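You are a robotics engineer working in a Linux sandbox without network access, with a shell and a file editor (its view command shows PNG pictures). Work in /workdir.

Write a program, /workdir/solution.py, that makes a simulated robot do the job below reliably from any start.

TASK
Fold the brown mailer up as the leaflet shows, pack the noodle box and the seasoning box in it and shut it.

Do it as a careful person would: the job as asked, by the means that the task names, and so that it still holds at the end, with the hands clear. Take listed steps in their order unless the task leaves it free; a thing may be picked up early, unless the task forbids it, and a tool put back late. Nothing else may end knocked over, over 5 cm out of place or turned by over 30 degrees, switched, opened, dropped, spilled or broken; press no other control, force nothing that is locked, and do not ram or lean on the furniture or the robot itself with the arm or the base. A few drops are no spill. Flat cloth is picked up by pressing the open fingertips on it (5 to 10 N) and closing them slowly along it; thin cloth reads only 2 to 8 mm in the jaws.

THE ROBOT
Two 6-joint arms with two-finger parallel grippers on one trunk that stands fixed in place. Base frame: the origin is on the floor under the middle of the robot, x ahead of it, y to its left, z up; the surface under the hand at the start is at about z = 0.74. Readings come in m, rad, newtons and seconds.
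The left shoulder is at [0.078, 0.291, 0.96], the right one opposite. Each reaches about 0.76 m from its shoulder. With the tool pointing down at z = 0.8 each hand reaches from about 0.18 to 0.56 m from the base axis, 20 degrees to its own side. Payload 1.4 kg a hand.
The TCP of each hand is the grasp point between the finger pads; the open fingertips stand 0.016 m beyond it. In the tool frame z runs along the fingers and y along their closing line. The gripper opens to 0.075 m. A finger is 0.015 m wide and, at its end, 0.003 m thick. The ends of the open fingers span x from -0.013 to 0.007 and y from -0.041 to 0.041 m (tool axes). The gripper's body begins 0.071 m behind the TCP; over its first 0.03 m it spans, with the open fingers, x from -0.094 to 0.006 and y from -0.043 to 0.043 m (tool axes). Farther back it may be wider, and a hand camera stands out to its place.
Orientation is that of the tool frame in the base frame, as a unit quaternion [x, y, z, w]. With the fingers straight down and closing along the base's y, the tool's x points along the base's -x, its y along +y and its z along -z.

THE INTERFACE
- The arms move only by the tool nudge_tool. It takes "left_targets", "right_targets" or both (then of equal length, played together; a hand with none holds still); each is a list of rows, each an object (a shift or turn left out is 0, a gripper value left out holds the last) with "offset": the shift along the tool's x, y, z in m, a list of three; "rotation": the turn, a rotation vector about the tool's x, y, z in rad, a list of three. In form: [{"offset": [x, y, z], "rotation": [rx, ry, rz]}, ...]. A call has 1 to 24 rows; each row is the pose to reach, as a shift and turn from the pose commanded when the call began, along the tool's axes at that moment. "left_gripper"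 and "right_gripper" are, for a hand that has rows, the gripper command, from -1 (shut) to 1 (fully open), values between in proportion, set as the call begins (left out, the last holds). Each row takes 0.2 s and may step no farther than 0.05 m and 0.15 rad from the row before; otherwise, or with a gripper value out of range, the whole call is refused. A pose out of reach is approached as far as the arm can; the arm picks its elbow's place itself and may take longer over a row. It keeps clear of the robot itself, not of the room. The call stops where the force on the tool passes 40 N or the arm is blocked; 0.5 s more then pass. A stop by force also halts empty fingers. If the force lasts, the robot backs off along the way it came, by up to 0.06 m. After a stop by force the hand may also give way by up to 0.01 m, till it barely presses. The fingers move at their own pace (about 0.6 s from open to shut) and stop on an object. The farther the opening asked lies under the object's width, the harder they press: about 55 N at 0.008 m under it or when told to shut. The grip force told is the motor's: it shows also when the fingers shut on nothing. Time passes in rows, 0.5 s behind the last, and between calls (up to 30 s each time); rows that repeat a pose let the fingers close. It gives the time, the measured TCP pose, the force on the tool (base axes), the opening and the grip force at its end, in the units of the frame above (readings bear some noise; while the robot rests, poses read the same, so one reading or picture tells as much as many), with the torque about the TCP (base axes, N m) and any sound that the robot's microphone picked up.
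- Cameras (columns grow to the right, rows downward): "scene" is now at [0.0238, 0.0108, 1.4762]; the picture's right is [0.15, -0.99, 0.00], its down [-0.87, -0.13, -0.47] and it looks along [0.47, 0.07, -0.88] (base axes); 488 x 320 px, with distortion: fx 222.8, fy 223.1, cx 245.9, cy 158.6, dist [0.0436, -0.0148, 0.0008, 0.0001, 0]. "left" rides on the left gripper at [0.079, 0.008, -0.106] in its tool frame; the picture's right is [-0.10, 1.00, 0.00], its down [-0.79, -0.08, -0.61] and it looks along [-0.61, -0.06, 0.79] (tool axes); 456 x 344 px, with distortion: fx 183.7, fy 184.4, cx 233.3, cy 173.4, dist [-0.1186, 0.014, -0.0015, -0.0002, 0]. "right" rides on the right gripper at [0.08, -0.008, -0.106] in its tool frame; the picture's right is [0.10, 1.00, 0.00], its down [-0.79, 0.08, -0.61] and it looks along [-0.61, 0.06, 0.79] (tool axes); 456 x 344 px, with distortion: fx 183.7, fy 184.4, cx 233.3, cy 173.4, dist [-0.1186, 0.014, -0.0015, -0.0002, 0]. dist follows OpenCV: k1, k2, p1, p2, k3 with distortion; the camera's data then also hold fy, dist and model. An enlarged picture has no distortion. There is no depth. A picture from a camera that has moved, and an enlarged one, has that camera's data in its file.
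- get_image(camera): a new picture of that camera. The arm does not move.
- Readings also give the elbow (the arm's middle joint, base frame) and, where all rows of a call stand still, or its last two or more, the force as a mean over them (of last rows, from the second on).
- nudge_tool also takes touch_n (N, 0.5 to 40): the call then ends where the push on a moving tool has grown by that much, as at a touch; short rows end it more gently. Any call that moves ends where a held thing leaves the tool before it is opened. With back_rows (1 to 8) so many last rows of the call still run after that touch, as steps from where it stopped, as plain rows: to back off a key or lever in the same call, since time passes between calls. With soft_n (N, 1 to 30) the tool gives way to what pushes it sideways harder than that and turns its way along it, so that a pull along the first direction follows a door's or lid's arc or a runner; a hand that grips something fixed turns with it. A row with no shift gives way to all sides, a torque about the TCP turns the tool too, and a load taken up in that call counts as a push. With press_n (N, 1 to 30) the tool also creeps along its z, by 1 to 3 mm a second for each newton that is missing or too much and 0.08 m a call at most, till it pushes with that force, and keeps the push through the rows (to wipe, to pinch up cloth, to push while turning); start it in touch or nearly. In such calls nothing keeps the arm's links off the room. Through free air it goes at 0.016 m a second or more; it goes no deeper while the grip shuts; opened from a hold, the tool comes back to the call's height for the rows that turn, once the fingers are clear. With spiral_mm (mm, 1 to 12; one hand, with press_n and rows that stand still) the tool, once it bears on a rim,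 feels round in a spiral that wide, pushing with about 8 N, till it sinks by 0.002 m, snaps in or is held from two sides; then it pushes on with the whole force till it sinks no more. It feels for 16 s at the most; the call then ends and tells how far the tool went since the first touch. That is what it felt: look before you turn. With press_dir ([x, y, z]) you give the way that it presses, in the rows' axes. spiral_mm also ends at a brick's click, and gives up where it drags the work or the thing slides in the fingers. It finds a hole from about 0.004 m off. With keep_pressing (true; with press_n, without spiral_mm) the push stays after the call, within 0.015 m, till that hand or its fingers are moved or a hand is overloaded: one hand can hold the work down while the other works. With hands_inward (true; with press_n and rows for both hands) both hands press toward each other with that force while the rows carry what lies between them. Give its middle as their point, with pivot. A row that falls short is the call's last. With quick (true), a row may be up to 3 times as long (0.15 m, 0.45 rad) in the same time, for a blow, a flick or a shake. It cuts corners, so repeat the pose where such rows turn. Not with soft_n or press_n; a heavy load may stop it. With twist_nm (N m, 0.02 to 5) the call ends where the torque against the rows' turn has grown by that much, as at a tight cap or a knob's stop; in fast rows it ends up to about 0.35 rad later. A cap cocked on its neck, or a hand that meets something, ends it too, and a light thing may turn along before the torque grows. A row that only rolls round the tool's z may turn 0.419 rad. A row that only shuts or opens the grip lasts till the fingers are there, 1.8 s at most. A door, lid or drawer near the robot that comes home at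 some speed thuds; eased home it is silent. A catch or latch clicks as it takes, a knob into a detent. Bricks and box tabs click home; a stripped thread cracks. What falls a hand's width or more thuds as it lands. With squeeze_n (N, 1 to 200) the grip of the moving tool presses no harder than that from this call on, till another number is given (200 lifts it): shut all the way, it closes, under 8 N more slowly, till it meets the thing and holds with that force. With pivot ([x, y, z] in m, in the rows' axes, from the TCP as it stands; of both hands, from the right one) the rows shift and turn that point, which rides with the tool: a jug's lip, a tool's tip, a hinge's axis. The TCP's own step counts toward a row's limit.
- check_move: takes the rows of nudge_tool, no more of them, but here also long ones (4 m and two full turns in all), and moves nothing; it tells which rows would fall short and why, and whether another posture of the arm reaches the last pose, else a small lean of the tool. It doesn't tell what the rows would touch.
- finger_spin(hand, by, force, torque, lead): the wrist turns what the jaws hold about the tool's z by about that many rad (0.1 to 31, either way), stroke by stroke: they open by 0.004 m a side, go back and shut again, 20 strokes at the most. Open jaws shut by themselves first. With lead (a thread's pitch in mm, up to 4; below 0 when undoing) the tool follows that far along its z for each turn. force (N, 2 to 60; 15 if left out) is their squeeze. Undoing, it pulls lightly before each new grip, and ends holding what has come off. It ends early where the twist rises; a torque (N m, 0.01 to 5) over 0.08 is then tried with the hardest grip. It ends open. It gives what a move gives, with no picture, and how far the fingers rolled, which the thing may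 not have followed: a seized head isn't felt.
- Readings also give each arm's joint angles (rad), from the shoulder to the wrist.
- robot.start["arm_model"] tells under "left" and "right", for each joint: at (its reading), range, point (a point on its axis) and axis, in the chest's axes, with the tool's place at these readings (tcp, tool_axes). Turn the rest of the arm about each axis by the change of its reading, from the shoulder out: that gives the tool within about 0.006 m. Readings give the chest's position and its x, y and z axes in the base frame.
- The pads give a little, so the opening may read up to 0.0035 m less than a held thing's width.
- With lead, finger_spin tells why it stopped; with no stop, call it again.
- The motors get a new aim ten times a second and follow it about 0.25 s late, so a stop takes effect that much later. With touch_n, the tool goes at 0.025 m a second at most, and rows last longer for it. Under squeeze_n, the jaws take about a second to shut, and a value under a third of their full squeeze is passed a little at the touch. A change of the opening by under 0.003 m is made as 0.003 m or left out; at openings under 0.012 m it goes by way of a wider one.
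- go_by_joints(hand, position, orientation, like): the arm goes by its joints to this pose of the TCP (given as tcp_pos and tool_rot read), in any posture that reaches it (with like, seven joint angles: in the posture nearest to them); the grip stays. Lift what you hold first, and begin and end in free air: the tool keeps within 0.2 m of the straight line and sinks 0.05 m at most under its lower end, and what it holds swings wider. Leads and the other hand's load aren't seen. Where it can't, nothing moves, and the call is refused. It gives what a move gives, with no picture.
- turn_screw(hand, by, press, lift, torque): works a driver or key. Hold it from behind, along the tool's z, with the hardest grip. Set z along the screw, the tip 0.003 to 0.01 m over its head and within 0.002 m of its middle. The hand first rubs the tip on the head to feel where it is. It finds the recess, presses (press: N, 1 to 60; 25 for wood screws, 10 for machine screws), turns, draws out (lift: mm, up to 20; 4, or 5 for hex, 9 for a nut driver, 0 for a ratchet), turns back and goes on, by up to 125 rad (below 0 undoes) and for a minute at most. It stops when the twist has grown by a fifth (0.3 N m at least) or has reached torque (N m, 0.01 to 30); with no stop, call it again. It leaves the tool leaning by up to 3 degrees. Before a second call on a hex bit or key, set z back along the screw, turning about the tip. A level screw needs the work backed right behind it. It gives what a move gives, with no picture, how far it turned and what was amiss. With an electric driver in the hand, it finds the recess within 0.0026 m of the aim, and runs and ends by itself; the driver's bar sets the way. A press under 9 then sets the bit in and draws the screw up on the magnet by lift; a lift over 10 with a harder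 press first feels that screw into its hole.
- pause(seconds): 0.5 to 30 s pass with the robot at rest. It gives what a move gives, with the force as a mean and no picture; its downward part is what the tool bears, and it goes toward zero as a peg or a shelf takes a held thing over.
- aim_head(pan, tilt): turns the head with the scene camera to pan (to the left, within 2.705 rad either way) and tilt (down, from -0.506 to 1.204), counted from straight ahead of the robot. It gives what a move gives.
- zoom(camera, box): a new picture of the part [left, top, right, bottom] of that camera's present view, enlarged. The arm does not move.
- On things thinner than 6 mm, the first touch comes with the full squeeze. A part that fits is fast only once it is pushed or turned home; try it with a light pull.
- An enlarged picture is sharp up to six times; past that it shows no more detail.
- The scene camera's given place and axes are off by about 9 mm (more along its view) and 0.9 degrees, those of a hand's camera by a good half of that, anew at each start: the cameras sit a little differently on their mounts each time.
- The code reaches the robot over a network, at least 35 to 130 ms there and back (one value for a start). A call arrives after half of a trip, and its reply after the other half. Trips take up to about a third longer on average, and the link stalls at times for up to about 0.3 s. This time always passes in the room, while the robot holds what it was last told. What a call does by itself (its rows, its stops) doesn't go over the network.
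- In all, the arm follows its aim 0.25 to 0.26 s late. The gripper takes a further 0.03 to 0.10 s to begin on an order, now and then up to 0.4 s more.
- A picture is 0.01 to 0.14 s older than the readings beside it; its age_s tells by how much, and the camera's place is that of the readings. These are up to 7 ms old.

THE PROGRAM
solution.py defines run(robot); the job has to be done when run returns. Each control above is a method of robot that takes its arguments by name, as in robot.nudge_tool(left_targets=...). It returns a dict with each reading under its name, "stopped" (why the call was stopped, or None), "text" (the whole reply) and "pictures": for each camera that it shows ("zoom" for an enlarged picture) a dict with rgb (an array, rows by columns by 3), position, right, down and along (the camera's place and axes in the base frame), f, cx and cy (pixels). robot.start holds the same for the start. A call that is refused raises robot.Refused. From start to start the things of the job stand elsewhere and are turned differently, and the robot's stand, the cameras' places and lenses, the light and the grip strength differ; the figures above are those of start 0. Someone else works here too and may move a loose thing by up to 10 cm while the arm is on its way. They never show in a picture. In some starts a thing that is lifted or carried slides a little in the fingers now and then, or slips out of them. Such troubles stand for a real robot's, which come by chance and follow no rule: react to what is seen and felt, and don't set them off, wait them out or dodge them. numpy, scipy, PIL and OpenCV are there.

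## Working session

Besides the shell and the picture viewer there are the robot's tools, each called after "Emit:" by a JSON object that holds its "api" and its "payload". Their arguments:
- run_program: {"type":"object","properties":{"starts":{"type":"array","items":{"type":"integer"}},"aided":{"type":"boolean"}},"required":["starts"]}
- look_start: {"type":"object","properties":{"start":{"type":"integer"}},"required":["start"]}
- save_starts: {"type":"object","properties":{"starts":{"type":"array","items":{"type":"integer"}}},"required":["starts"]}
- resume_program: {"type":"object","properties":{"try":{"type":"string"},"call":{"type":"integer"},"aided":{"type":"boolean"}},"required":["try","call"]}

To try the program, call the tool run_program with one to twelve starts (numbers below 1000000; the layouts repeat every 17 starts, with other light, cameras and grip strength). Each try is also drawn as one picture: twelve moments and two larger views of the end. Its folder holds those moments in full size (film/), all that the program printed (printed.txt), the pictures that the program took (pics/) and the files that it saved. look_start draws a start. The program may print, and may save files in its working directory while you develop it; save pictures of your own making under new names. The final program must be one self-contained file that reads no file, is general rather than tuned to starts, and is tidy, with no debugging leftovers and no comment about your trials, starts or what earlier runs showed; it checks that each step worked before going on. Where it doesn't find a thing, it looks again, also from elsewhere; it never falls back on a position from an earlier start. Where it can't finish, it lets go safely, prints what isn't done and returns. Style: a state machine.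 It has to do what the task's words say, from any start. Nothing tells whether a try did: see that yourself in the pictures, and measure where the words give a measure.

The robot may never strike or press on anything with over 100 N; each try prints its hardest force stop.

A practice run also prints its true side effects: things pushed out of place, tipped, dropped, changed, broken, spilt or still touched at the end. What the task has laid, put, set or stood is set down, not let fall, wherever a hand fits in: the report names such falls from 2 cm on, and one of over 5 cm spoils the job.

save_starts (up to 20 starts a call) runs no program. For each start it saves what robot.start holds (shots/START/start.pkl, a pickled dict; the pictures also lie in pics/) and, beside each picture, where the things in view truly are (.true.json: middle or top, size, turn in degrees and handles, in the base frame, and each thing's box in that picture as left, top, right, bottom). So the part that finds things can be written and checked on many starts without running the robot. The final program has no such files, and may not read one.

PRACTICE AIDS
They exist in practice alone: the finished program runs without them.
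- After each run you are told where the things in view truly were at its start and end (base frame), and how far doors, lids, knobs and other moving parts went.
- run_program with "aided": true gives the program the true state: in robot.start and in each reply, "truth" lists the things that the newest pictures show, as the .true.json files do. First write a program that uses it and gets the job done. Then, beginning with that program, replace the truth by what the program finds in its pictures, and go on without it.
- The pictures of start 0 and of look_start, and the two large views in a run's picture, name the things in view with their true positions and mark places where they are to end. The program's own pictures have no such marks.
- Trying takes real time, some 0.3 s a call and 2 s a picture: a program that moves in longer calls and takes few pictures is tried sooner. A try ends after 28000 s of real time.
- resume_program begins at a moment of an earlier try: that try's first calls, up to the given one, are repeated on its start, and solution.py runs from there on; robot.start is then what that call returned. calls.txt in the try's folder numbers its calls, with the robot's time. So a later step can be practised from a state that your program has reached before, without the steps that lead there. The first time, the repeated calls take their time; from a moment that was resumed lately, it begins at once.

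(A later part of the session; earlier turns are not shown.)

```bash
cd /workdir; cat src/c_model.py src/d_body.py
```

```text
# ---------------------------------------------------------------- the mailer

CARD = 3.0
WALL_Y, SIDE_X, EAR_X, WING_X = 59.0, 98.0, 95.0, 87.3
TOP_X, INNER_X, LID_Y, FLAP_Y = 161.4, 168.2, 122.0, 237.0


class Panel:
    """A flat part of the blank: its outline and the crease by which it hangs on its parent."""

    def __init__(self, parent, pivot, outward, outline, holes=()):
        self.parent = parent
        self.pivot = vec(*pivot, CARD / 2)
        self.outward = vec(*outward, 0)
        self.axis = np.cross(self.outward, EZ)
        outline = np.array(outline, float)
        if cv2.contourArea(outline.astype(np.float32), True) < 0:
            outline = outline[::-1]
        self.outline = outline
        hull = cv2.convexHull(outline.astype(np.float32))[:, 0].astype(float)
        along = unit(np.roll(hull, -1, 0) - hull)
        self.sides = np.column_stack([along[:, 1], -along[:, 0]])
        self.limits = (self.sides * hull).sum(1)
        self.points, self.normals = self.sample(outline)
        self.holes = [self.sample(np.array(hole, float)) for hole in holes]

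    @staticmethod
    def sample(outline, spacing=5.0):
        """Points along the straight edges of an outline, with their outward normals."""
        points, normals = [], []
        for a, b in zip(outline, np.roll(outline, -1, 0)):
            length = np.linalg.norm(b - a)
            if length > 9:
                t = (b - a) / length
                for u in np.linspace(2.5, length - 2.5, max(2, int(length / spacing))):
                    points.append((*(a + t * u), CARD / 2))
                    normals.append((t[1], -t[0], 0))
        return np.array(points), np.array(normals)

    def outside(self, points):
        """How far points of the blank's plane lie outside the panel (below 0: inside)."""
        return (points[..., :2] @ self.sides.T - self.limits).max(-1)


def mirrored(half):
    return half + [(-x, y) for x, y in half[::-1]]


def make_panels():
    panels = {
        "base": Panel(None, (0, 0), (0, 1), mirrored([(SIDE_X, -WALL_Y), (SIDE_X, WALL_Y)])),
        "front": Panel("base", (0, -WALL_Y), (0, -1), mirrored(
            [(5, -112.5), (9.5, -117), (10.4, -121), (EAR_X, -121), (EAR_X, -WALL_Y)])),
        "back": Panel("base", (0, WALL_Y), (0, 1), mirrored([(EAR_X, WALL_Y), (EAR_X, LID_Y)])),
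        "lid": Panel("back", (0, LID_Y), (0, 1), mirrored([(WING_X, LID_Y), (WING_X, FLAP_Y)])),
        "flap": Panel("lid", (0, FLAP_Y), (0, 1), mirrored(
            [(82.3, FLAP_Y), (82.4, 271.3), (78.4, 284.4), (69.8, 291.2), (60, 293.6)])),
    }
    ear = [(EAR_X, 62.2), (145.2, 62.2), (149.3, 66.2), (149.3, 103.7), (124.8, 117.4), (EAR_X, 119.7)]
    inner = [(INNER_X, 55.9), (228, 52.8), (228, 40.5), (231, 39), (231, 23.5), (228, 22)]
    sided = {
        "front ear": ("front", EAR_X, [(x, -y) for x, y in ear]),
        "back ear": ("back", EAR_X, ear),
        "outer": ("base", SIDE_X, [(SIDE_X, -59.7), (TOP_X, -59.7), (TOP_X, 59.7), (SIDE_X, 59.7)]),
        "top": ("outer", TOP_X, [(TOP_X, -56.2), (INNER_X, -55.9), (INNER_X, 55.9), (TOP_X, 56.2)]),
        "inner": ("top", INNER_X, inner + [(x, -y) for x, y in inner[::-1]]),
        "wing": ("lid", WING_X, [(WING_X, 124.5), (102, 129), (115, 138), (128.5, 153.5), (140.7, 173.6),
                                 (140.9, 210.5), (WING_X, 229.9)]),
    }
    for s in (1, -1):
        for name, (parent, x, outline) in sided.items():
            parent = (parent, s) if parent in sided else parent
            panels[name, s] = Panel(parent, (s * x, 0), (s, 0), [(s * x, y) for x, y in outline])
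    return panels


PANELS = make_panels()
NAMES = list(PANELS)
HINGES = NAMES[1:]


def cut_edges(name):
    """Which points on a panel's outline lie on a cut edge, not on a crease."""
    points, cut = PANELS[name].points, True
    for hinge in HINGES:
        if name in (hinge, PANELS[hinge].parent):
            cut &= abs((points - PANELS[hinge].pivot) @ PANELS[hinge].outward) > 1
    return cut


CUT = np.concatenate([cut_edges(name) for name in NAMES])


def hangs_on(name, hinge):
    return name is not None and (name == hinge or hangs_on(PANELS[name].parent, hinge))


class Mailer:
    """Where the mailer lies and how far each crease is folded."""

    def __init__(self, frame, angles=None):
        self.frame = frame
        self.angles = dict(angles or dict.fromkeys(HINGES, 0.0))

    def changed(self, angles=None, frame=None):
        return Mailer(self.frame if frame is None else frame, {**self.angles, **(angles or {})})

    def frames(self):
        """For each panel, the pose that takes points of the flat blank to where they are."""
        frames = {"base": self.frame}
        for name in HINGES:
            panel = PANELS[name]
            frames[name] = frames[panel.parent] @ turn(panel.axis, self.angles[name], panel.pivot)
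        return frames

    def corners(self):
        frames = self.frames()
        return np.vstack([apply(frames[n], np.insert(p.outline, 2, CARD / 2, 1)) for n, p in PANELS.items()])


def cast(frames, eye, points):
    """For rays from the eye through points: the first panel hit (-1: none) and how far along."""
    nearest, hit = np.full(len(points), np.inf), np.full(len(points), -1)
    for i, (name, panel) in enumerate(PANELS.items()):
        back = inverse(frames[name])
        origin = apply(back, eye)
        rays = apply(back, points) - origin
        t = (CARD / 2 - origin[2]) / np.where(abs(rays[:, 2]) < 1e-6, 1e-6, rays[:, 2])
        closer = (t > 0) & (t < nearest) & (panel.outside(origin + rays * t[:, None]) < 0.3)
        nearest[closer], hit[closer] = t[closer], i
    return hit, nearest


# ---------------------------------------------------------------- the robot's shape

class Solid:
    """A convex body, with points on its skin."""

    def __init__(self, corners):
        self.corners = np.array(corners, float)
        hull = ConvexHull(self.corners)
        self.planes = np.unique(hull.equations.round(3), axis=0)
        self.centre = (self.corners.min(0) + self.corners.max(0)) / 2
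        self.radius = np.linalg.norm(self.corners - self.centre, axis=1).max()
        shares = np.array([(i, j, 3 - i - j) for i in range(4) for j in range(4 - i)]) / 3
        skin = (shares @ self.corners[hull.simplices]).reshape(-1, 3)
        self.skin = np.unique(skin.round(1), axis=0)

    def distance(self, T, points):
        """A lower bound of the distance of points from the body at the pose T."""
        local = (points - T[:3, 3]) @ T[:3, :3]
        far = np.linalg.norm(local - self.centre, axis=1) - self.radius
        near = far < 40
        if near.any():
            far[near] = (local[near] @ self.planes[:, :3].T + self.planes[:, 3]).max(1)
        return far.min()


def block(xs, ys, zs):
    return [(x, y, z) for x in xs for y in ys for z in zs]


def drum(a, b, radius):
    a, b = vec(*a), vec(*b)
    ring = np.linalg.svd((b - a)[None])[2][1:]
    return [end + radius * vec(cos(t), sin(t)) @ ring for end in (a, b) for t in np.arange(22.5, 360, 45)]


def finger(s):
    end, waist = block((-9, 6), (0, 3 * s), (0,)), block((-33, 6), (0, 6 * s), (-25,))
    return Solid(end + waist), Solid(waist + block((-94, 6), (0, 27 * s), (-83,)))


FINGERS = {s: finger(s) for s in (1, -1)}
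HAND_PARTS = [Solid(block((-94, 6), (-48, 48), (-117, -83))),
              Solid(drum((-44, 0, -117), (-44, 0, -205), 32)),
              Solid(block((63, 97), (-22, 22), (-139, -105)) + block((0,), (-8, 8), (-125, -100)))]
WRIST_PARTS = [Solid(block((20, 85), (-32, 32), (-106, -20))), Solid(drum((0, -38, 0), (0, 38, 0), 36))]
FOREARM_PART = Solid(drum((0, 0, 45), (245, 0, 60), 44))
UPPER_PART = Solid(drum((0, 0, 0), (0, 0, 290), 52))


def hand_solids(T, width):
    fingers = [(part, T @ shift(y=s * width / 2)) for s in FINGERS for part in FINGERS[s]]
    return fingers + [(part, T) for part in HAND_PARTS]


def arm_solids(arm, q, width):
    """The arm's parts and their poses: the fingers first, the upper arm last."""
    upper, fore, wrist, tip = (arm.base_error() @ T for T in arm.links(q + arm.errors[:6]))
    return (hand_solids(tip, width) + [(part, tip) for part in arm.load] + [(part, wrist) for part in WRIST_PARTS]
            + [(FOREARM_PART, fore), (UPPER_PART, upper)])


TRUNK = [Solid(block((-200, 155), (-420, 420), (865, 895))), Solid(drum((-20, 0, 890), (-20, 0, 1500), 60))]


def card_points(panel, spacing=9.0):
    low, high = panel.outline.min(0), panel.outline.max(0)
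    inside = np.array([(x, y) for x in np.arange(low[0] + 4, high[0], spacing)
                       for y in np.arange(low[1] + 4, high[1], spacing)])
    flat = np.vstack([inside[panel.outside(inside) < 0], panel.outline, panel.points[:, :2]])
    return np.insert(flat, 2, CARD / 2, 1)


CARD_POINTS = {name: card_points(panel) for name, panel in PANELS.items()}


def mailer_points(mailer, but=()):
    frames = mailer.frames()
    return np.vstack([apply(frames[n], CARD_POINTS[n]) for n in NAMES if n not in but])


class Room:
    """What an arm has to keep clear of: the table, the leaflet, the trunk and loose points."""

    def __init__(self, points, far_limit, other_solids=()):
        self.far_limit = far_limit
        self.points = np.vstack([np.zeros((1, 3))] + list(points))
        self.other = list(other_solids)
        self.other_skin = np.vstack([np.zeros((1, 3))] + [apply(T, solid.skin) for solid, T in self.other])

    def gap(self, solids):
        """The least distance between these solids and the room; the robot's own parts count as nearer."""
        skin = np.vstack([apply(T, solid.skin) for solid, T in solids])
        gaps = [skin[:, 2].min() - TABLE, self.far_limit - skin[:, 0].max()]
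        gaps += [solid.distance(T, self.points) for solid, T in solids]
        gaps += [solid.distance(T, self.other_skin) - 5 for solid, T in solids]
        gaps += [solid.distance(T, skin) - 5 for solid, T in self.other]
        free = np.vstack([apply(T, solid.corners) for solid, T in solids if solid is not UPPER_PART])
        return min(gaps + [part.distance(np.eye(4), free) for part in TRUNK])


def plan_way(arm, start, goal, width, room, keep=18.0):
    """Joint angles to pass on a free way from start to goal, or None."""
    def gap(q):
        return room.gap(arm_solids(arm, q, width))

    def reach(a, b):
        return float(abs(b - a) @ (500, 550, 450, 280, 200, 110))

    ends = [(q, gap(q)) for q in (start, goal)]

    def free(a, b):
        t = 0.0
        while t < 1:
            q = a + (b - a) * t
            spare = gap(q) - min([keep] + [g - 2 + 0.12 * reach(q, end) for end, g in ends])
            if spare < 0:
                return False
            t += max(15, 1.5 * spare) / max(reach(a, b), 1)
        return True

    def lifted(q, by):
        T = arm.true_pose(q)
        for share in (0.0, 0.15, 0.3):
            moved, margin = arm.solve(pose(by + share * (arm.base - T[:3, 3]) * (1, 1, 0)) @ T)
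            if margin > 0.03:
                return moved
        return q

    def drawn_back(q, by):
        moved, margin = arm.solve(arm.true_pose(q) @ shift(z=-by))
        return moved if margin > 0.03 else q

    def ways():
        yield []
        for back in (0, 60):
            for height in (50, 110, 190, 270):
                first, last = drawn_back(start, back), drawn_back(goal, back)
                a, b = lifted(first, height * EZ), lifted(last, height * EZ)
                yield from ([first, a], [b, last], [first, a, b, last])
        chance = np.random.default_rng(0)
        for k in range(150):
            a, b = (lifted(q, chance.uniform((-90, -130, 0), (50, 130, 220))) for q in (start, goal))
            middle = np.clip((a + b) / 2 + chance.normal(0, 0.35, 6), JOINT_LOW + 0.05, JOINT_HIGH - 0.05)
            yield [a, middle, b] if k % 2 and arm.solve(arm.true_pose(middle))[1] > 0.05 else [a, b]

    for way in ways():
        stops = [start] + [q for q in way if q is not start and q is not goal] + [goal]
        if all(free(a, b) for a, b in zip(stops, stops[1:])):
            return stops[1:]
    return plan_way(arm, start, goal, width, room, 5.0) if keep > 5 else None
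```

```bash
cd /workdir; cat src/e_vision.py src/f_calib.py src/g_survey.py
```

```text
# ---------------------------------------------------------------- pictures

def reported_pose(data):
    return pose(1000 * np.asarray(data["position"]),
                Rotation.from_matrix(np.column_stack([data[k] for k in ("right", "down", "along")])).as_matrix())


class Picture:
    """A picture, the true pose of its camera and the pixels that the robot itself covers."""

    def __init__(self, data, eye, solids=()):
        self.rgb, self.eye = np.asarray(data["rgb"]), eye
        self.focus = vec(data["f"], data.get("fy", data["f"]))
        self.centre = vec(data["cx"], data["cy"])
        self.lens = np.asarray(data.get("dist", np.zeros(5)), float)
        self.size = vec(*self.rgb.shape[1::-1])
        self.colour = np.log(cv2.GaussianBlur(self.rgb.astype(np.float32), (0, 0), 0.7) + 4)
        self.tint = self.colour[..., 0] - self.colour[..., 2]
        self.light = self.colour.mean(2)
        grain = cv2.GaussianBlur(abs(self.light - cv2.GaussianBlur(self.light, (0, 0), 1.2)), (0, 0), 1.3)
        self.flutes = grain / (0.018 + 2 * np.median(grain))
        self.covered = np.zeros(self.tint.shape, np.uint8)
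        for solid, T in solids:
            local = apply(inverse(eye) @ T, solid.skin)
            local = local[np.linalg.norm(local, axis=1) < 2.3 * local[:, 2]]
            if len(local) > 2 and solid.distance(T, eye[None, :3, 3]) > 10:
                hull = cv2.convexHull(self.project(apply(eye, local))[0].round().astype(np.int32))
                cv2.fillConvexPoly(self.covered, hull, 1)

    def project(self, points):
        """Pixels of points, and which of them lie in the picture."""
        local = apply(inverse(self.eye), np.atleast_2d(points))
        x, y = (local[:, :2] / np.maximum(local[:, 2:], 1e-3)).clip(-2.1, 2.1).T
        k1, k2, p1, p2, k3 = self.lens
        r = x * x + y * y
        g = 1 + r * (k1 + r * (k2 + r * k3))
        bent = np.column_stack([x * g + 2 * p1 * x * y + p2 * (r + 2 * x * x),
                                y * g + 2 * p2 * x * y + p1 * (r + 2 * y * y)])
        pixels = self.centre + self.focus * bent
        return pixels, (r < 4) & (local[:, 2] > 15) & ((pixels > 3) & (pixels < self.size - 4)).all(1)

    def rays(self, pixels):
        matrix = np.array([[self.focus[0], 0, self.centre[0]], [0, self.focus[1], self.centre[1]], [0, 0, 1]])
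        flat = cv2.undistortPointsIter(np.asarray(pixels, float).reshape(-1, 1, 2), matrix, self.lens, None, None,
                                       (cv2.TERM_CRITERIA_COUNT, 20, 0))[:, 0]
        return unit(np.insert(flat, 2, 1, 1)) @ self.eye[:3, :3].T

    def on_level(self, pixels, height):
        rays = self.rays(pixels)
        return self.eye[:3, 3] + rays * ((height - self.eye[2, 3]) / rays[:, 2:])

    @staticmethod
    def values(layer, pixels):
        return map_coordinates(layer, [pixels[..., 1], pixels[..., 0]], order=1, mode="nearest")


class Edges:
    """The mailer's edges that a picture should show: its rim, and cut edges as dark lines before the card."""

    def __init__(self, mailer, picture):
        frames, eye = mailer.frames(), picture.eye[:3, 3]
        owner = np.concatenate([np.full(len(p.points), i) for i, p in enumerate(PANELS.values())])
        points = np.vstack([apply(frames[n], p.points) for n, p in PANELS.items()])
        outward = np.vstack([p.normals @ frames[n][:3, :3].T for n, p in PANELS.items()])
        faces = np.array([frames[n][:3, 2] for n in NAMES])
        pixels, shown = picture.project(points)
        shown[shown] = picture.values(picture.covered, pixels[shown]) == 0
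        owner, points, outward, cut = owner[shown], points[shown], outward[shown], CUT[shown]
        face, view = faces[owner], unit(points - eye)
        across = np.cross(np.cross(face, outward), view)
        steep = np.linalg.norm(across, axis=1) > 0.25
        across = unit(across + 1e-9) * np.where((across * outward).sum(1) < 0, -1, 1)[:, None]
        in_front = cast(frames, eye, points)[1] > 1 - 5 / np.linalg.norm(points - eye, axis=1)
        self.rim = cast(frames, eye, points + 3.5 * across)[0] < 0
        keep = steep & in_front & (self.rim | (cut & ((outward * view).sum(1) < -0.5)))
        points = points + face * (self.rim * np.tanh(4 * (face * across).sum(1)))[:, None]
        self.owner, self.points, self.rim, across = owner[keep], points[keep], self.rim[keep], across[keep]
        self.pixels = picture.project(self.points)[0]
        along = picture.project(self.points + np.cross(across, view[keep]))[0] - self.pixels
        self.normals = unit(along[:, ::-1] * (1, -1) + 1e-9)
        slopes = np.stack([picture.project(self.points + axis)[0] - self.pixels for axis in np.eye(3)], 1)
        self.slopes = (slopes * self.normals[:, None]).sum(2)
        flip = np.where((self.slopes * across).sum(1) < 0, -1, 1)[:, None]
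        self.normals, self.slopes = self.normals * flip, self.slopes * flip
        self.picture, self.frames = picture, frames

    def jacobian(self, hinges):
        """How far each edge moves outward (px) with the mailer's twist and with its hinges (rad)."""
        base = self.frames["base"]
        columns = [self.slopes @ base[:3, :3], np.cross(self.points - base[:3, 3], self.slopes) @ base[:3, :3]]
        for hinge in hinges:
            panel, T = PANELS[hinge], self.frames[hinge]
            moves = np.array([hangs_on(name, hinge) for name in NAMES])[self.owner]
            lever = np.cross(self.points - apply(T, panel.pivot), self.slopes) @ (T[:3, :3] @ panel.axis)
            columns.append((lever * moves)[:, None])
        return np.hstack(columns)

    def search(self, reach):
        """The offset (px) of the picture's best edge within reach of each, and whether there is one."""
        span = np.ceil(reach.max(initial=1))
        steps = np.arange(-span - 2.5, span + 2.6, 0.5)
        pixels = self.pixels[:, None] + self.normals[:, None] * steps[:, None]
        tint, light = (self.picture.values(layer, pixels) for layer in (self.picture.tint, self.picture.light))
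        tint, light = ((v[:, :-8] + v[:, 2:-6] - v[:, 6:-2] - v[:, 8:]) / 2 for v in (tint, light))
        steps = steps[4:-4]
        flutes = self.picture.values(self.picture.flutes, pixels[:, 4:-4])
        strength = np.where(self.rim[:, None], tint * (light < 0.3) / 0.22, flutes * (abs(tint) < 0.3))
        best = (strength * (1 - 0.4 * (steps / reach[:, None]) ** 2).clip(0) * (abs(steps) <= reach[:, None])).argmax(1)
        best = best.clip(1, len(steps) - 2)
        a, b, c = (strength[np.arange(len(best)), best + k] for k in (-1, 0, 1))
        offset = steps[best] + 0.25 * ((c - a) / np.maximum(2 * b - a - c, 1e-6)).clip(-2, 2)
        return offset, (b > 1) & (np.minimum(a, c) > 0.4)


class Fit:
    """The mailer that agrees best with pictures, starting from a guess and its uncertainty.

    `spread` is that of the mailer's twist (mm, degrees), `loose` that of the hinges to be fitted.
    """

    def __init__(self, guess, pictures, spread, loose=None):
        loose = loose or {}
        hinges = list(loose)
        sigma = np.r_[spread[:3], np.radians(spread[3:]), np.radians([loose[h] for h in hinges])]
        x = np.zeros(len(sigma))
        for share in (2.5, 1.8, 1.2, 0.8, 0.5, 0.3, 0.15, 0.0, 0.0):
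            mailer = self.moved(guess, hinges, x)
            rows, offsets, scales, weights, owners, rims, found = [], [], [], [], [], [], []
            for picture in pictures:
                edges = Edges(mailer, picture)
                J = edges.jacobian(hinges)
                grain = np.maximum(1.0, 0.9 * np.linalg.norm(edges.slopes, axis=1))
                reach = np.minimum(2.5 * grain + share * np.linalg.norm(J * sigma, axis=1), 60)
                offset, seen = edges.search(reach)
                for store, value in ((rows, J / grain[:, None]), (offsets, offset / grain), (found, seen),
                                     (scales, reach / grain / 4), (weights, np.where(edges.rim, 1, 0.6)),
                                     (owners, edges.owner), (rims, edges.rim)):
                    store.append(value)
            J, offset, scale, weight, owner, rim, seen = map(
                np.concatenate, (rows, offsets, scales, weights, owners, rims, found))
            step = np.zeros(len(x))
            for k in range(6):
                miss = (offset - J @ step) / (scale * (2 if k < 2 else 1))
                w = seen * weight / (1 + miss ** 2) / (1 + 4 * scale ** 2)
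                self.information = (J.T * w) @ J
                step = np.linalg.solve(self.information + np.diag(sigma ** -2), J.T @ (w * offset) - x / sigma ** 2)
            x = x + step
        self.mailer = self.moved(guess, hinges, x)
        agrees = seen & (abs(offset - J @ step) < 1.3)
        self.count = int((agrees & rim).sum())
        self.share = self.count / max(rim.sum(), 1)
        self.score = np.where(agrees, np.where(rim, 1, 1.5), -0.5).sum()
        self.agreeing = {n: int(agrees[owner == i].sum()) for i, n in enumerate(NAMES)}
        left = np.sqrt(np.diag(np.linalg.inv(self.information + np.diag(sigma ** -2))))
        self.doubt = dict(zip(hinges, np.degrees(left[6:])))

    @staticmethod
    def moved(guess, hinges, x):
        angles = {h: guess.angles[h] + d for h, d in zip(hinges, np.degrees(x[6:]))}
        return guess.changed(angles, guess.frame @ twist(x[:6]))


# ---------------------------------------------------------------- calibration

ARM_SPREAD = np.r_[np.radians([1.5, 1.5, 1.5, 4, 4, 4]), [8] * 3, np.radians([0.6] * 3), [5] * 3, np.radians([0.5] * 3)]
FINGER_ENDS = vec((3.6, 40, -2), (3.6, -40, -2))
HEAD_SPREAD = np.r_[[9] * 3, np.radians([0.9] * 3)]


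class Sighting:
    """The flat blank as one picture shows it. `source` is an arm's joints or the head's pose."""

    def __init__(self, arm, source, picture, fit, session):
        self.arm, self.source, self.session = arm, source, session
        self.seen = inverse(fit.mailer.frame) @ picture.eye
        noise = np.linalg.inv(fit.information[:6, :6] + np.diag(np.r_[[1e-4] * 3, [1.0] * 3]))
        if arm:
            noise += np.diag(np.r_[[0.5] * 3, [0.002] * 3] ** 2)
        self.weight = np.linalg.cholesky(np.linalg.inv(noise)).T


def finger_ends(arm, pictures):
    """Directions (x/z, y/z) in which the hand's camera sees the ends of its open fingers."""
    lens = pictures[0]
    red = np.percentile([p.rgb[..., 0] for p in pictures], 60, axis=0).astype(np.float32)
    ends = []
    for pixel in lens.project(apply(lens.eye @ inverse(arm.mount), FINGER_ENDS))[0]:
        u, v = pixel.round().astype(int) - 24
        patch = cv2.resize(red[v:v + 48, u:u + 48], None, fx=4, fy=4, interpolation=cv2.INTER_CUBIC)
        dark = patch < (np.percentile(patch, 3) + np.median(patch[:96])) / 2
        _, labels, stats, _ = cv2.connectedComponentsWithStats(dark.astype(np.uint8))
        rows, columns = np.nonzero(labels == 1 + stats[1:, cv2.CC_STAT_AREA].argmax())
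        end = rows < rows.min() + 16
        ray = lens.rays(vec(u, v) + (vec(columns[end].mean(), rows[end].mean()) - 1.5) / 4)[0] @ lens.eye[:3, :3]
        ends.append(ray[:2] / ray[2])
    return np.array(ends)


def calibrate(arms, head_error, sightings, frames):
    """Fits the arms' errors, the head camera's error and the blank's places to the sightings."""
    spread = np.r_[ARM_SPREAD, ARM_SPREAD, HEAD_SPREAD]

    def misses(x):
        found = [x[:42] / spread]
        for arm, errors in zip(arms, (x[:18], x[18:36])):
            ends = apply(inverse(arm.mount @ twist(errors[12:])), FINGER_ENDS)
            if arm.ends is not None:
                found.append(np.arcsinh((ends[:, :2] / ends[:, 2:] - arm.ends).ravel() / 0.004) * 3)
        for s in sightings:
            if s.arm:
                eye = s.arm.camera_pose(s.source, x[:18] if s.arm is arms[0] else x[18:36])
            else:
                eye = s.source @ twist(x[36:42])
            miss = s.weight @ untwist(s.seen @ inverse(eye) @ placed(*x[42 + 3 * s.session:][:3]))
            found.append(miss / (1 + miss @ miss / 100) ** 0.35)
        return np.concatenate(found)

    start = np.r_[arms[0].errors, arms[1].errors, head_error, np.ravel([(*T[:2, 3], yaw_of(T)) for T in frames])]
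    x = least_squares(misses, start, x_scale=np.r_[spread, [5, 5, 1] * len(frames)], ftol=1e-4, max_nfev=25).x
    arms[0].errors, arms[1].errors = x[:18], x[18:36]
    return x[36:42], [placed(*v) for v in x[42:].reshape(-1, 3)]


# ---------------------------------------------------------------- finding things

class TopView:
    """A picture laid flat on the table's level: rows along x, columns along y."""

    PITCH = 5.0
    CORNER = vec(0, -900)

    def __init__(self, picture):
        rows, columns = np.mgrid[0:210, 0:360]
        self.x, self.y = self.CORNER[0] + self.PITCH * rows, self.CORNER[1] + self.PITCH * columns
        pixels, shown = picture.project(np.column_stack([self.x.ravel(), self.y.ravel(), np.full(rows.size, TABLE)]))
        pixels = pixels.reshape(*rows.shape, 2)
        self.shown = shown.reshape(rows.shape) & (picture.values(picture.covered, pixels) == 0)
        colour = np.dstack([picture.values(picture.colour[..., k], pixels) for k in range(3)])
        middle = colour[self.shown & (abs(self.x - 500) < 140) & (abs(self.y) < 480)]
        tints = middle[:, 0] - middle[:, 2]
        self.table_colour = np.median(middle[abs(tints - np.percentile(tints, 30)) < 0.08], axis=0)
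        self.colour = colour - self.table_colour
        self.tint = self.colour[..., 0] - self.colour[..., 2]

    def likely_places(self, mailer, eye, count=4):
        """Frames at which the outline of this mailer best matches the brown in the view."""
        brown = (((self.tint - 0.3) / 0.25).clip(-1, 1) * self.shown).astype(np.float32)
        half, found = 64, []
        padded = cv2.copyMakeBorder(brown, *[half] * 4, cv2.BORDER_CONSTANT, value=0)
        for yaw in range(0, 360, 5):
            shape = np.zeros((2 * half + 1,) * 2, np.uint8)
            centre = vec(400, 0, TABLE)
            for name, T in mailer.changed(frame=placed(400, 0, yaw)).frames().items():
                corners = apply(T, np.insert(PANELS[name].outline, 2, 0, 1))
                cast_down = eye + (corners - eye) * ((TABLE - eye[2]) / (corners[:, 2:] - eye[2]))
                cv2.fillPoly(shape, [((cast_down - centre)[:, 1::-1] / self.PITCH + half).round().astype(np.int32)], 1)
            ring = cv2.dilate(shape, np.ones((11, 11), np.uint8)) - shape
            score = cv2.matchTemplate(padded, (shape / shape.sum() - ring / ring.sum()).astype(np.float32), cv2.TM_CCORR)
            score[(abs(self.x - 450) > 280) | (abs(self.y) > 450)] = -9
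            best = np.unravel_index(score.argmax(), score.shape)
            found.append((score[best], self.x[best], self.y[best], yaw))
        places = []
        for _, x, y, yaw in sorted(found, reverse=True):
            if all(abs(wrap(yaw - other[2])) > 12 for other in places):
                places.append((x, y, yaw))
        return [placed(*p) for p in places[:count]]

    def table_bounds(self, mailer):
        """The table's near edge, its right and left ends, and the line at which the leaflet begins."""
        flat = apply(inverse(mailer.frame), np.dstack([self.x, self.y, np.full(self.x.shape, TABLE)]))
        blank = np.min([panel.outside(flat) for panel in PANELS.values()], axis=0) < 25
        known = self.shown & ~blank
        bare = self.colour.mean(2) - 2 * abs(self.tint)

        def brink(places, where, axis):
            """The first of these rows or columns at which the table falls away."""
            profile = np.ma.median(np.ma.masked_array(bare, ~where), axis=axis)[places]
            drops = np.flatnonzero((profile[:-4] - profile[4:]).filled(0) > 0.22)
            return places[drops[0] + 2] if len(drops) else places[-1]

        middle = known & (abs(self.y) < 450)
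        near = self.x[brink(np.arange(78, 32, -1), middle, 1), 0]
        band = known & (self.x > near + 30) & (self.x < near + 400)
        right, left = (self.y[0, brink(180 + s * np.arange(90, 150), band, 0)] for s in (-1, 1))
        printed = (self.tint > 0.3) & middle & (self.x > near + 380)
        printed = cv2.erode(printed.astype(np.uint8), np.ones((5, 5), np.uint8)) > 0
        return near, right, left, min(self.x[printed].min(initial=1100) - 55, near + 530)


BOX_SIZES = {"noodle box": vec(130, 54, 22), "seasoning box": vec(80, 48, 18)}


class Box:
    """One of the two boxes; its frame lies under its middle, with x along its length."""

    def __init__(self, name, frame):
        self.name, self.frame = name, frame

    @property
    def size(self):
        return BOX_SIZES[self.name]

    def points(self, counts=(9, 5, 2)):
        spans = [np.linspace(*ends, n) for ends, n in zip(((-0.5, 0.5), (-0.5, 0.5), (0, 1)), counts)]
        return apply(self.frame, np.array(block(*spans)) * self.size)


def find_box(name, picture, white, level=TABLE, near=None):
    """The box as it lies on this level, known by its colour, or None. `white` is the table's colour."""
    red, green, blue = np.moveaxis(picture.colour - white, 2, 0)
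    if name == "noodle box":
        mask = (blue - red > 0.45) & (blue - green > 0.15)
    else:
        mask = (green - red > 0.25) & (green - blue > 0.1)
    size = BOX_SIZES[name]
    contours = cv2.findContours(cv2.morphologyEx(mask.astype(np.uint8), cv2.MORPH_CLOSE, np.ones((3, 3), np.uint8)),
                                cv2.RETR_EXTERNAL, cv2.CHAIN_APPROX_NONE)[0]
    pixels = [c[:, 0].astype(float) for c in contours if len(c) >= 8]
    spots = [picture.on_level(p, level + size[2] / 2)[:, :2] for p in pixels]
    directions = np.array([(cos(a), sin(a)) for a in range(0, 360, 10)])
    best = 4.5, None
    for spot in spots:
        middle = (spot.min(0) + spot.max(0)) / 2
        if not (100 < middle[0] < 850 and abs(middle[1]) < 800) or (near is not None and np.linalg.norm(middle - near[:2]) > 160):
            continue
        parts = [i for i, other in enumerate(spots) if np.linalg.norm(other - middle, axis=1).max() < 0.75 * size[0]]
        if not parts:
            continue
        (x, y), sides, yaw = cv2.minAreaRect(np.vstack([spots[i] for i in parts]).astype(np.float32))
        extent = (np.vstack([pixels[i] for i in parts]) @ directions.T).max(0) + 1.1
        scale = np.linalg.norm(picture.eye[:3, 3] - (x, y, level)) / picture.focus[0]

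        def misses(v):
            corners = Box(name, shift(z=level - TABLE) @ placed(*v)).points((2, 2, 2))
            return scale * ((picture.project(corners)[0] @ directions.T).max(0) - extent)

        fit = least_squares(misses, (x, y, yaw + 90 * (sides[0] < sides[1])), loss="soft_l1", f_scale=2)
        miss = np.median(abs(fit.fun)) / max(1.0, 0.5 * scale)
        if miss < best[0]:
            best = miss, Box(name, shift(z=level - TABLE) @ placed(*fit.x))
    return best[1]
```

```bash
cd /workdir; cat src/h_work.py src/i_place.py
```

```text
# ---------------------------------------------------------------- looking and getting about

VIEW_TURNS = [(-15, 0, 0), (10, 30, 70), (-45, -35, -60), (-40, 35, -75), (8, -30, -80), (-45, -30, 85),
              (-55, 20, 30), (5, -40, 25), (-10, 42, -20)]
GAZES = [(0.0, 1.1), (0.55, 1.0), (-0.55, 1.0)]
PARKED = vec(-1.2, 0.2, 1.55, 1.25, np.pi / 2, 0)
LYING = vec(4, 4, 0.2, 0.05, 0.05, 2)


def crease_guesses(hinge, top=110):
    return [{hinge: angle} for angle in range(0, top, 22)]


class Worker(Rig):
    """The robot with what it knows of the table, the mailer and the boxes."""

    def __init__(self, robot):
        super().__init__(robot)
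        for arm in self.arms:
            arm.mount = inverse(arm.forward(arm.joints)) @ reported_pose(robot.start["pictures"][arm.name])
        self.head_error = np.zeros(6)
        self.head = self.gaze = None
        self.mailer = None
        self.boxes = {}
        self.near_edge, self.right_end, self.left_end, self.far_limit = 100.0, -500.0, 500.0, 640.0
        self.white = None
        self.sightings, self.places = [], []
        self.locked = set()
        self.holder = None
        self.failures = 0

    def solids(self):
        """What hides the mailer or its outline: the robot, and the floor before the table."""
        floor = Solid(block((60, self.near_edge + 5), (-700, 700), (TABLE - 1, TABLE)))
        return ([s for arm in self.arms for s in arm_solids(arm, arm.joints, arm.width)]
                + [(floor, np.eye(4)), (TRUNK[0], np.eye(4))])

    def room(self, arm, but=()):
        other = self.other(arm)
        points = [mailer_points(self.mailer, but)] if self.mailer else []
        points += [box.points() for name, box in self.boxes.items() if name not in but]
        return Room(points, self.far_limit, arm_solids(other, other.joints, other.width))

    def travel(self, arm, goal, width=None, rest=0, keep=18.0):
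        """Takes a hand through free air to a pose, or to joint angles."""
        if goal.ndim == 2:
            goal, margin = arm.solve(goal)
            if margin < 0:
                raise Trouble("a pose lies out of the %s arm's reach" % arm.name)
        widest = arm.width if width is None else max(width, arm.width)
        way = plan_way(arm, arm.aimed, goal, widest, self.room(arm), keep)
        if way is None:
            raise Trouble("the %s arm finds no free way" % arm.name)
        self.sweep(arm, way, width, rest)

    def park(self, *arms):
        for arm in arms or self.arms:
            if abs(arm.aimed - PARKED).max() > 0.05:
                self.travel(arm, PARKED)

    def turn_head(self, pan=0.0, tilt=1.1):
        if self.gaze != (pan, tilt):
            self.read(self.robot.aim_head(pan=pan, tilt=tilt))
            self.gaze, self.head = (pan, tilt), None

    def look_around(self, find, name):
        """What `find` finds with the head straight, or else with the head turned."""
        for gaze in GAZES:
            self.turn_head(*gaze)
            found = find()
            if found:
                break
        self.turn_head()
        if not found:
            raise Trouble("the %s is not to be seen" % name)
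        return found

    def scene(self, points=None, border=12):
        """A picture from the head, enlarged to these points if there are any."""
        if points is None or self.head is None:
            data = self.robot.get_image(camera="scene")["pictures"]["scene"]
            self.head = {**data, "rgb": data["rgb"] * 0}
        if points is not None:
            whole = Picture(self.head, reported_pose(self.head) @ twist(self.head_error))
            pixels = whole.project(points)[0]
            low, high = pixels.min(0) - border, pixels.max(0) + border
            half = np.minimum(max(((high - low) / whole.size).max(), 1 / 6), 1) * whole.size / 2
            middle = np.clip((low + high) / 2, half, whole.size - half)
            box = [int(round(v)) for v in np.r_[middle - half, middle + half]]
            data = self.robot.zoom(camera="scene", box=box)["pictures"]["zoom"]
        picture = Picture(data, reported_pose(data) @ twist(self.head_error), self.solids())
        picture.reported = reported_pose(data)
        return picture

    def hand_picture(self, arm):
        data = self.robot.get_image(camera=arm.name)["pictures"][arm.name]
        return Picture(data, arm.camera_pose(arm.joints), self.solids())

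    def search_mailer(self, shape):
        """Finds the mailer, folded like `shape`, anywhere on the table."""
        def find():
            picture = self.scene()
            fits = [Fit(shape.changed(frame=T), [picture], vec(10, 10, 0.2, 0.05, 0.05, 4))
                    for T in TopView(picture).likely_places(shape, picture.eye[:3, 3])]
            best = max(fits, key=lambda fit: fit.score)
            return best.mailer if best.share > 0.45 else None

        self.mailer = self.look_around(find, "mailer")

    def survey(self):
        self.near_edge = 100.0
        view = TopView(self.scene())
        self.white = view.table_colour
        self.near_edge, self.right_end, self.left_end, self.far_limit = view.table_bounds(self.mailer)

    def fit_mailer(self, guesses=(), spread=LYING):
        """Fits the mailer's place and creases to a new picture, also from these guesses of some creases."""
        known = self.mailer
        loose = {h: 3.0 for h in HINGES if any(abs(a) > 5 and hangs_on(h, n) for n, a in known.angles.items())}
        loose.update({h: 9.0 for guess in guesses for h in guess})
        loose = {h: doubt for h, doubt in loose.items() if h not in self.locked}
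        shapes = [known] + [known.changed(guess) for guess in guesses
                            if any(abs(known.angles[h] - angle) > 10 for h, angle in guess.items())]
        pictures = [self.scene(np.vstack([shape.corners() for shape in shapes]))]
        keep_look(self, pictures, guesses, spread)
        fit = max((Fit(shape, pictures, spread, loose) for shape in shapes), key=lambda f: f.score)
        if fit.share < 0.6:
            fit = max(fit, Fit(fit.mailer, pictures, spread * 4, loose), key=lambda f: f.score)
        seen_log(self, fit, loose)
        if fit.share < 0.5 or fit.count < 40:
            return False
        T = fit.mailer.frame
        self.mailer = fit.mailer.changed(frame=placed(*T[:2, 3], yaw_of(T)))
        return True

    def look_at_mailer(self, guesses=(), spread=LYING):
        """Brings the model up to date, and searches the table if the mailer is not where it was."""
        if not self.fit_mailer(guesses, spread):
            self.search_mailer(self.mailer)
            if not self.fit_mailer(guesses, spread):
                raise Trouble("the mailer does not look as it should")

    def look_at_crease(self, hinge, top=110):
        self.look_at_mailer(crease_guesses(hinge, top))
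        return self.mailer.angles[hinge]

    def look_at_box(self, name):
        """Finds a box on the table: where it was last seen, else anywhere."""
        areas = [(self.boxes[name].frame[:3, 3], 110)] if name in self.boxes else []
        areas += [(vec(self.near_edge + 230, y, TABLE), 270) for y in (480, -480, 0)]

        def find():
            for middle, half in areas:
                box = find_box(name, self.scene(middle + block((-half, half), (-half, half), (0,))), self.white)
                if box:
                    return box if half < 200 else find_box(name, self.scene(box.points()), self.white) or box
            return next(filter(None, (find_box(name, self.hand_picture(arm), self.white) for arm in self.arms)), None)

        self.boxes[name] = self.look_around(find, name)
        return self.boxes[name]

    def approach(self, arm, T, width, keep=10):
        """Goes to a pose near the mailer and makes sure that the mailer still lies there."""
        before = self.mailer.frame
        self.travel(arm, T, width, keep=keep)
        if not self.fit_mailer() or (vec(*apart(before, self.mailer.frame)) > (8, 3)).any():
            raise Trouble("the mailer is no longer where it was")

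    def view_pose(self, arm, turns, chance):
        """Joint angles at which the hand is turned about so and its camera shows much of the blank."""
        room, best = self.room(arm), (70, None)
        eye = Picture(self.robot.start["pictures"][arm.name], np.eye(4))
        outline = np.vstack([PANELS[n].outline for n in NAMES])
        outline = apply(self.mailer.frame, np.insert(outline, 2, 0, 1))
        for k in range(60):
            at = apply(self.mailer.frame, (*chance.uniform((-130, -70), (130, 180)), chance.uniform(60, 140)))
            pitch, lean, roll = np.radians(turns) * (1 - k / 150)
            azimuth = np.arctan2(*(at - arm.base)[1::-1])
            R = about_z(azimuth) @ about_y(pitch) @ about_x(arm.side * lean) @ about_z(arm.side * roll) @ FINGERS_DOWN
            q, margin = arm.solve(pose(at, R))
            if margin > 0.1:
                eye.eye = arm.camera_pose(q)
                pixels, shown = eye.project(outline)
                count = 100 * (shown & (pixels[:, 1] < 150 + 0.5 * abs(pixels[:, 0] - eye.centre[0]))).mean()
                count = 70 + count - 0.3 * k
                if count > best[0] and room.gap(arm_solids(arm, q, FULL_WIDTH)) > 35:
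                    best = count, q
        return best[1]

    def learn_errors(self, views):
        """Looks at the flat blank with all cameras and fits the robot's hidden errors to it."""
        self.look_at_mailer()
        session, chance = len(self.places), np.random.default_rng()
        picture = self.scene(self.mailer.corners())
        first = Fit(self.mailer, [picture], vec(8, 8, 8, 1, 1, 2))
        sightings = [Sighting(None, picture.reported, picture, first, session)]
        for arm in self.arms:
            goals = [q for q in (self.view_pose(arm, t, chance) for t in VIEW_TURNS[:views]) if q is not None]
            pictures = []
            while goals:
                goal = goals.pop(int(np.argmin([abs(q - arm.aimed).max() for q in goals])))
                self.travel(arm, goal, FULL_WIDTH, rest=2, keep=30)
                picture = self.hand_picture(arm)
                fit = Fit(self.mailer, [picture], vec(5, 5, 5, 1, 1, 1) * (1 if session else 4))
                pictures.append(picture)
                if fit.count > 60 and fit.share > 0.55:
                    sightings.append(Sighting(arm, arm.joints, picture, fit, session))
            self.park(arm)
            if sum(s.arm is arm for s in sightings) < views // 2:
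                raise Trouble("the %s camera does not find the blank where it was" % arm.name)
            arm.ends = finger_ends(arm, pictures)
        last = Fit(first.mailer, [self.scene(self.mailer.corners())], vec(8, 8, 8, 1, 1, 2))
        if last.share < 0.6 * first.share or (vec(*apart(first.mailer.frame, last.mailer.frame)) > (3, 1)).any():
            raise Trouble("the blank has been moved")
        self.sightings += sightings
        self.head_error, self.places = calibrate(self.arms, self.head_error, self.sightings, self.places + [self.mailer.frame])
        self.mailer = Mailer(self.places[-1])
        self.survey()
        log("calibrated", len(sightings), "table", self.near_edge, self.right_end, self.left_end, self.far_limit)

# ---------------------------------------------------------------- moving things about

BLANK_MIDDLE = vec(0, 60, 0)


def line(A, B, step=15.0, swing=5.0, about=(0, 0, 0)):
    """Poses from A to B, on which the point `about` goes straight."""
    P = pose(about)
    n = max(1, int(np.ceil((vec(*apart(A @ P, B @ P)) / (step, swing)).max())))
    return [between(A @ P, B @ P, k / n) @ inverse(P) for k in range(n + 1)]


class Mover(Worker):

    def work_place(self):
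        """Where the blank's walls are raised: before the robot, with the lid to the nearer side."""
        return placed(min(400, self.far_limit - 225), 0, 0 if self.mailer.frame[0, 0] > 0 else 180)

    def blank_way(self, overshoot=1.0):
        """The blank's frames on its way to the work place: first along, then round."""
        now, middle = self.mailer.frame, pose(BLANK_MIDDLE)
        goal = between(now @ middle, self.work_place() @ middle, overshoot) @ inverse(middle)
        arrived = pose(apply(goal, BLANK_MIDDLE) - apply(now, BLANK_MIDDLE)) @ now
        if apart(now, goal)[1] < 15:
            return line(now, goal, about=BLANK_MIDDLE)
        return line(now, arrived)[:-1] + line(arrived, goal, about=BLANK_MIDDLE)

    def drag(self, ways, depth):
        """Presses shut fingertips down on what lies under their first poses and draws it through the others."""
        self.move({arm: [shift(z=z) @ way[0] for z in (14, 6, 1, -3, -depth)] for arm, way in ways.items()})
        leads = {arm: pose(9 * unit(way[-1][:3, 3] - way[-2][:3, 3] + 1e-6) - depth * EZ) for arm, way in ways.items()}
        self.move({arm: [shift(z=-depth) @ T for T in way[1:]] + [leads[arm] @ way[-1]] for arm, way in ways.items()},
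                  step=18, rest=2)
        self.move({arm: [shift(z=5) @ arm.pose, shift(z=45) @ arm.pose] for arm in ways})

    def can_reach(self, arm, poses, width, room, gap=3.0):
        solved = [arm.solve(T) for T in poses]
        return (min(m for _, m in solved) > 0.05
                and all(room.gap(arm_solids(arm, q, width)) > gap for q, _ in solved))

    def track(self, arm, spot, way, both):
        """The poses of a fingertip that stays on this spot of the blank, as far along its way as it can."""
        poses = []
        for frame in way:
            at = apply(frame, (*spot, CARD))
            T = hand(at, -EZ, arm.base - at)
            if (at[0] < max(self.near_edge + 35, 265) or (both and arm.side * at[1] < 70)
                    or arm.margin([T, shift(z=45) @ T]) < 0.08):
                break
            poses.append(T)
        return poses

    def stroke(self, way):
        """Tracks for one hand that draws the blank along, or for two that also turn it."""
        flat = [PANELS[name] for name, T in self.mailer.frames().items() if T[2, 2] > cos(6)]
        spots = [p for p in np.array(block(range(-210, 211, 15), range(-105, 280, 15), (0,)))[:, :2]
                 if all(min(panel.outside(p + d) for panel in flat) < 0
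                        for d in 17 * vec((1, 1), (1, -1), (-1, 1), (-1, -1)))]
        along = apply(way[-1], BLANK_MIDDLE) - apply(way[0], BLANK_MIDDLE)

        def best(arms, both):
            tracks = [(arm, self.track(arm, spot, way, both), np.linalg.norm(spot - BLANK_MIDDLE[:2]))
                      for arm in arms for spot in spots]
            if both:
                ranked = sorted((t for t in tracks if t[2] > 100), key=lambda t: -len(t[1]) - min(t[2], 170) / 100)
            else:
                ranked = sorted((t for t in tracks if t[2] < 130), key=lambda t: t[2] / 15 - len(t[1]))
            rooms = {arm: self.room(arm) for arm in arms}
            for arm, poses, _ in ranked:
                if len(poses) > 1 and self.can_reach(arm, [shift(z=15) @ poses[0]], 0, rooms[arm], 8):
                    return {arm: poses}
            raise Trouble("no hand can slide the blank")

        if np.linalg.norm(along) > 90:
            way = line(way[0], pose(along) @ way[0])
            ways = best(self.arms, False)
        else:
            ways = {**best([self.left], True), **best([self.right], True)}
        count = min(len(poses) for poses in ways.values())
        return {arm: poses[:count] for arm, poses in ways.items()}, way[count - 1]

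    def slide_blank(self, tolerance=(15, 4)):
        """Slides the blank to the work place, unless it lies within this distance and angle of it."""
        self.look_at_mailer()
        for _ in range(9):
            if (vec(*apart(self.mailer.frame, self.work_place())) < tolerance).all():
                return
            ways, reached = self.stroke(self.blank_way(1.25))
            for arm, way in ways.items():
                self.approach(arm, shift(z=30) @ way[0], 0, keep=18)
            self.drag(ways, 6)
            self.mailer = self.mailer.changed(frame=between(self.mailer.frame, reached, 0.75))
            self.park()
            self.look_at_mailer(spread=LYING * 3)
        raise Trouble("the blank does not come to the work place")

    def arm_for(self, box):
        return self.left if box.frame[1, 3] > 0 else self.right

    def grasps(self, box, leans=(0,)):
        """The ways in which the nearer hand can take a box by its long sides, in the box's frame."""
        arm = self.arm_for(box)
        room = self.room(arm, but=[box.name])
        grasps = [turn(EY, lean, (0, 0, 5)) @ hand(vec(0, 0, 5), -EZ, s * EX) for lean in leans for s in (1, -1)]
        return [g for g in grasps
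                if self.can_reach(arm, [box.frame @ g, shift(z=45) @ box.frame @ g], FULL_WIDTH, room, gap=-3)]

    def draw_nearer(self, arm, box):
        """Draws a box that lies too far off toward the arm, with a fingertip on its top."""
        top = apply(box.frame, box.size[2] * EZ)
        inward = unit((arm.base - top) * (1, 1, 0))
        for lean in range(20, 70, 5):
            T = hand(top + 5 * sin(lean) * EZ, -cos(lean) * EZ - sin(lean) * inward, inward)
            if arm.margin([T, shift(z=30) @ T]) > 0.08:
                self.travel(arm, shift(z=30) @ T, 0)
                return self.drag({arm: line(T, pose(110 * inward) @ T)}, 8)
        raise Trouble("the %s lies out of reach" % box.name)

    def take_box(self, arm, box, grasp):
        """Grips a box after a close look at it, and lifts it a little."""
        self.travel(arm, shift(z=45) @ box.frame @ grasp, FULL_WIDTH, rest=1)
        seen = find_box(box.name, self.hand_picture(arm), self.white, near=box.frame[:3, 3])
        turned = seen and wrap(2 * (yaw_of(seen.frame) - yaw_of(box.frame))) / 2
        log("box by hand", seen and seen.frame[:2, 3] - box.frame[:2, 3], turned)
        if seen is None or np.linalg.norm(seen.frame[:2, 3] - box.frame[:2, 3]) > 25 or abs(turned) > 10:
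            raise Trouble("the %s is no longer where it was" % box.name)
        box.frame = placed(*seen.frame[:2, 3], yaw_of(box.frame) + turned)
        T = box.frame @ grasp
        self.move({arm: [shift(z=35) @ T]})
        self.move({arm: [T]}, step=12, rest=1)
        self.grip({arm: 0}, squeeze_n=25)
        if abs(arm.width - box.size[1]) > 6:
            raise Trouble("the %s is not in the fingers" % box.name)
        del self.boxes[box.name]
        arm.load, arm.taken_at = [Solid(apply(inverse(T), box.points((2, 2, 2))))], T
        self.move({arm: [shift(z=12) @ T]}, step=15)

    def set_down(self, arm, T):
        """Lowers the box in the fingers onto the table and lets it go."""
        self.move({arm: [shift(z=-1) @ T]}, step=6, rest=1)
        arm.load = []
        self.grip({arm: FULL_WIDTH})
        self.move({arm: [shift(z=45) @ T]})

    def clear_box(self, name, taken):
        """Sets a box aside unless it lies clear of the points in `taken`, where an upright hand can take it."""
        def spare(frame):
            return np.linalg.norm(Box(name, frame).points((5, 3, 1))[:, None, :2] - taken[:, :2], axis=2).min()

        for _ in range(5):
            box = self.look_at_box(name)
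            if self.grasps(box) and spare(box.frame) > 40:
                return
            arm, grasps = self.arm_for(box), self.grasps(box, (0, 15, -15, 30, -30, 45, -45))
            if grasps:
                room = self.room(arm, but=[name])
                homes = [placed(x, arm.side * y, yaw) for y in range(450, 640, 20)
                         for x in self.near_edge + vec(85, 130, 180, 230) for yaw in range(0, 360, 30)
                         if self.right_end + 55 < arm.side * y < self.left_end - 55 and x > 300]
                homes.sort(key=lambda H: sum(apart(H, box.frame)) + 100 * abs(H[1, 0]))
                plans = ((g, H) for H in homes if spare(H) > 55 and self.grasps(Box(name, shift(x=15) @ H))
                         for g in grasps[:2]
                         if self.can_reach(arm, [shift(z=12) @ T @ g for T in line(box.frame, H, 50, 20)], 60, room))
                grasp, home = next(plans, (None, None))
                if grasp is None:
                    raise Trouble("there is no room to set the %s aside" % name)
                self.take_box(arm, box, grasp)
                self.move({arm: [shift(z=12) @ home @ grasp]}, step=20)
                self.set_down(arm, home @ grasp)
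                self.boxes[name] = Box(name, home)
            else:
                self.draw_nearer(arm, box)
            self.park(arm)
        raise Trouble("the %s does not get out of the way" % name)

    def make_room(self):
        self.look_at_mailer()
        taken = [mailer_points(self.mailer.changed(frame=frame))[::12] for frame in self.blank_way()[::2]]
        taken = np.vstack(taken + [block(np.linspace(200, 640, 16), np.linspace(-370, 370, 25), (TABLE,))])
        for name in BOX_SIZES:
            self.clear_box(name, taken)
```

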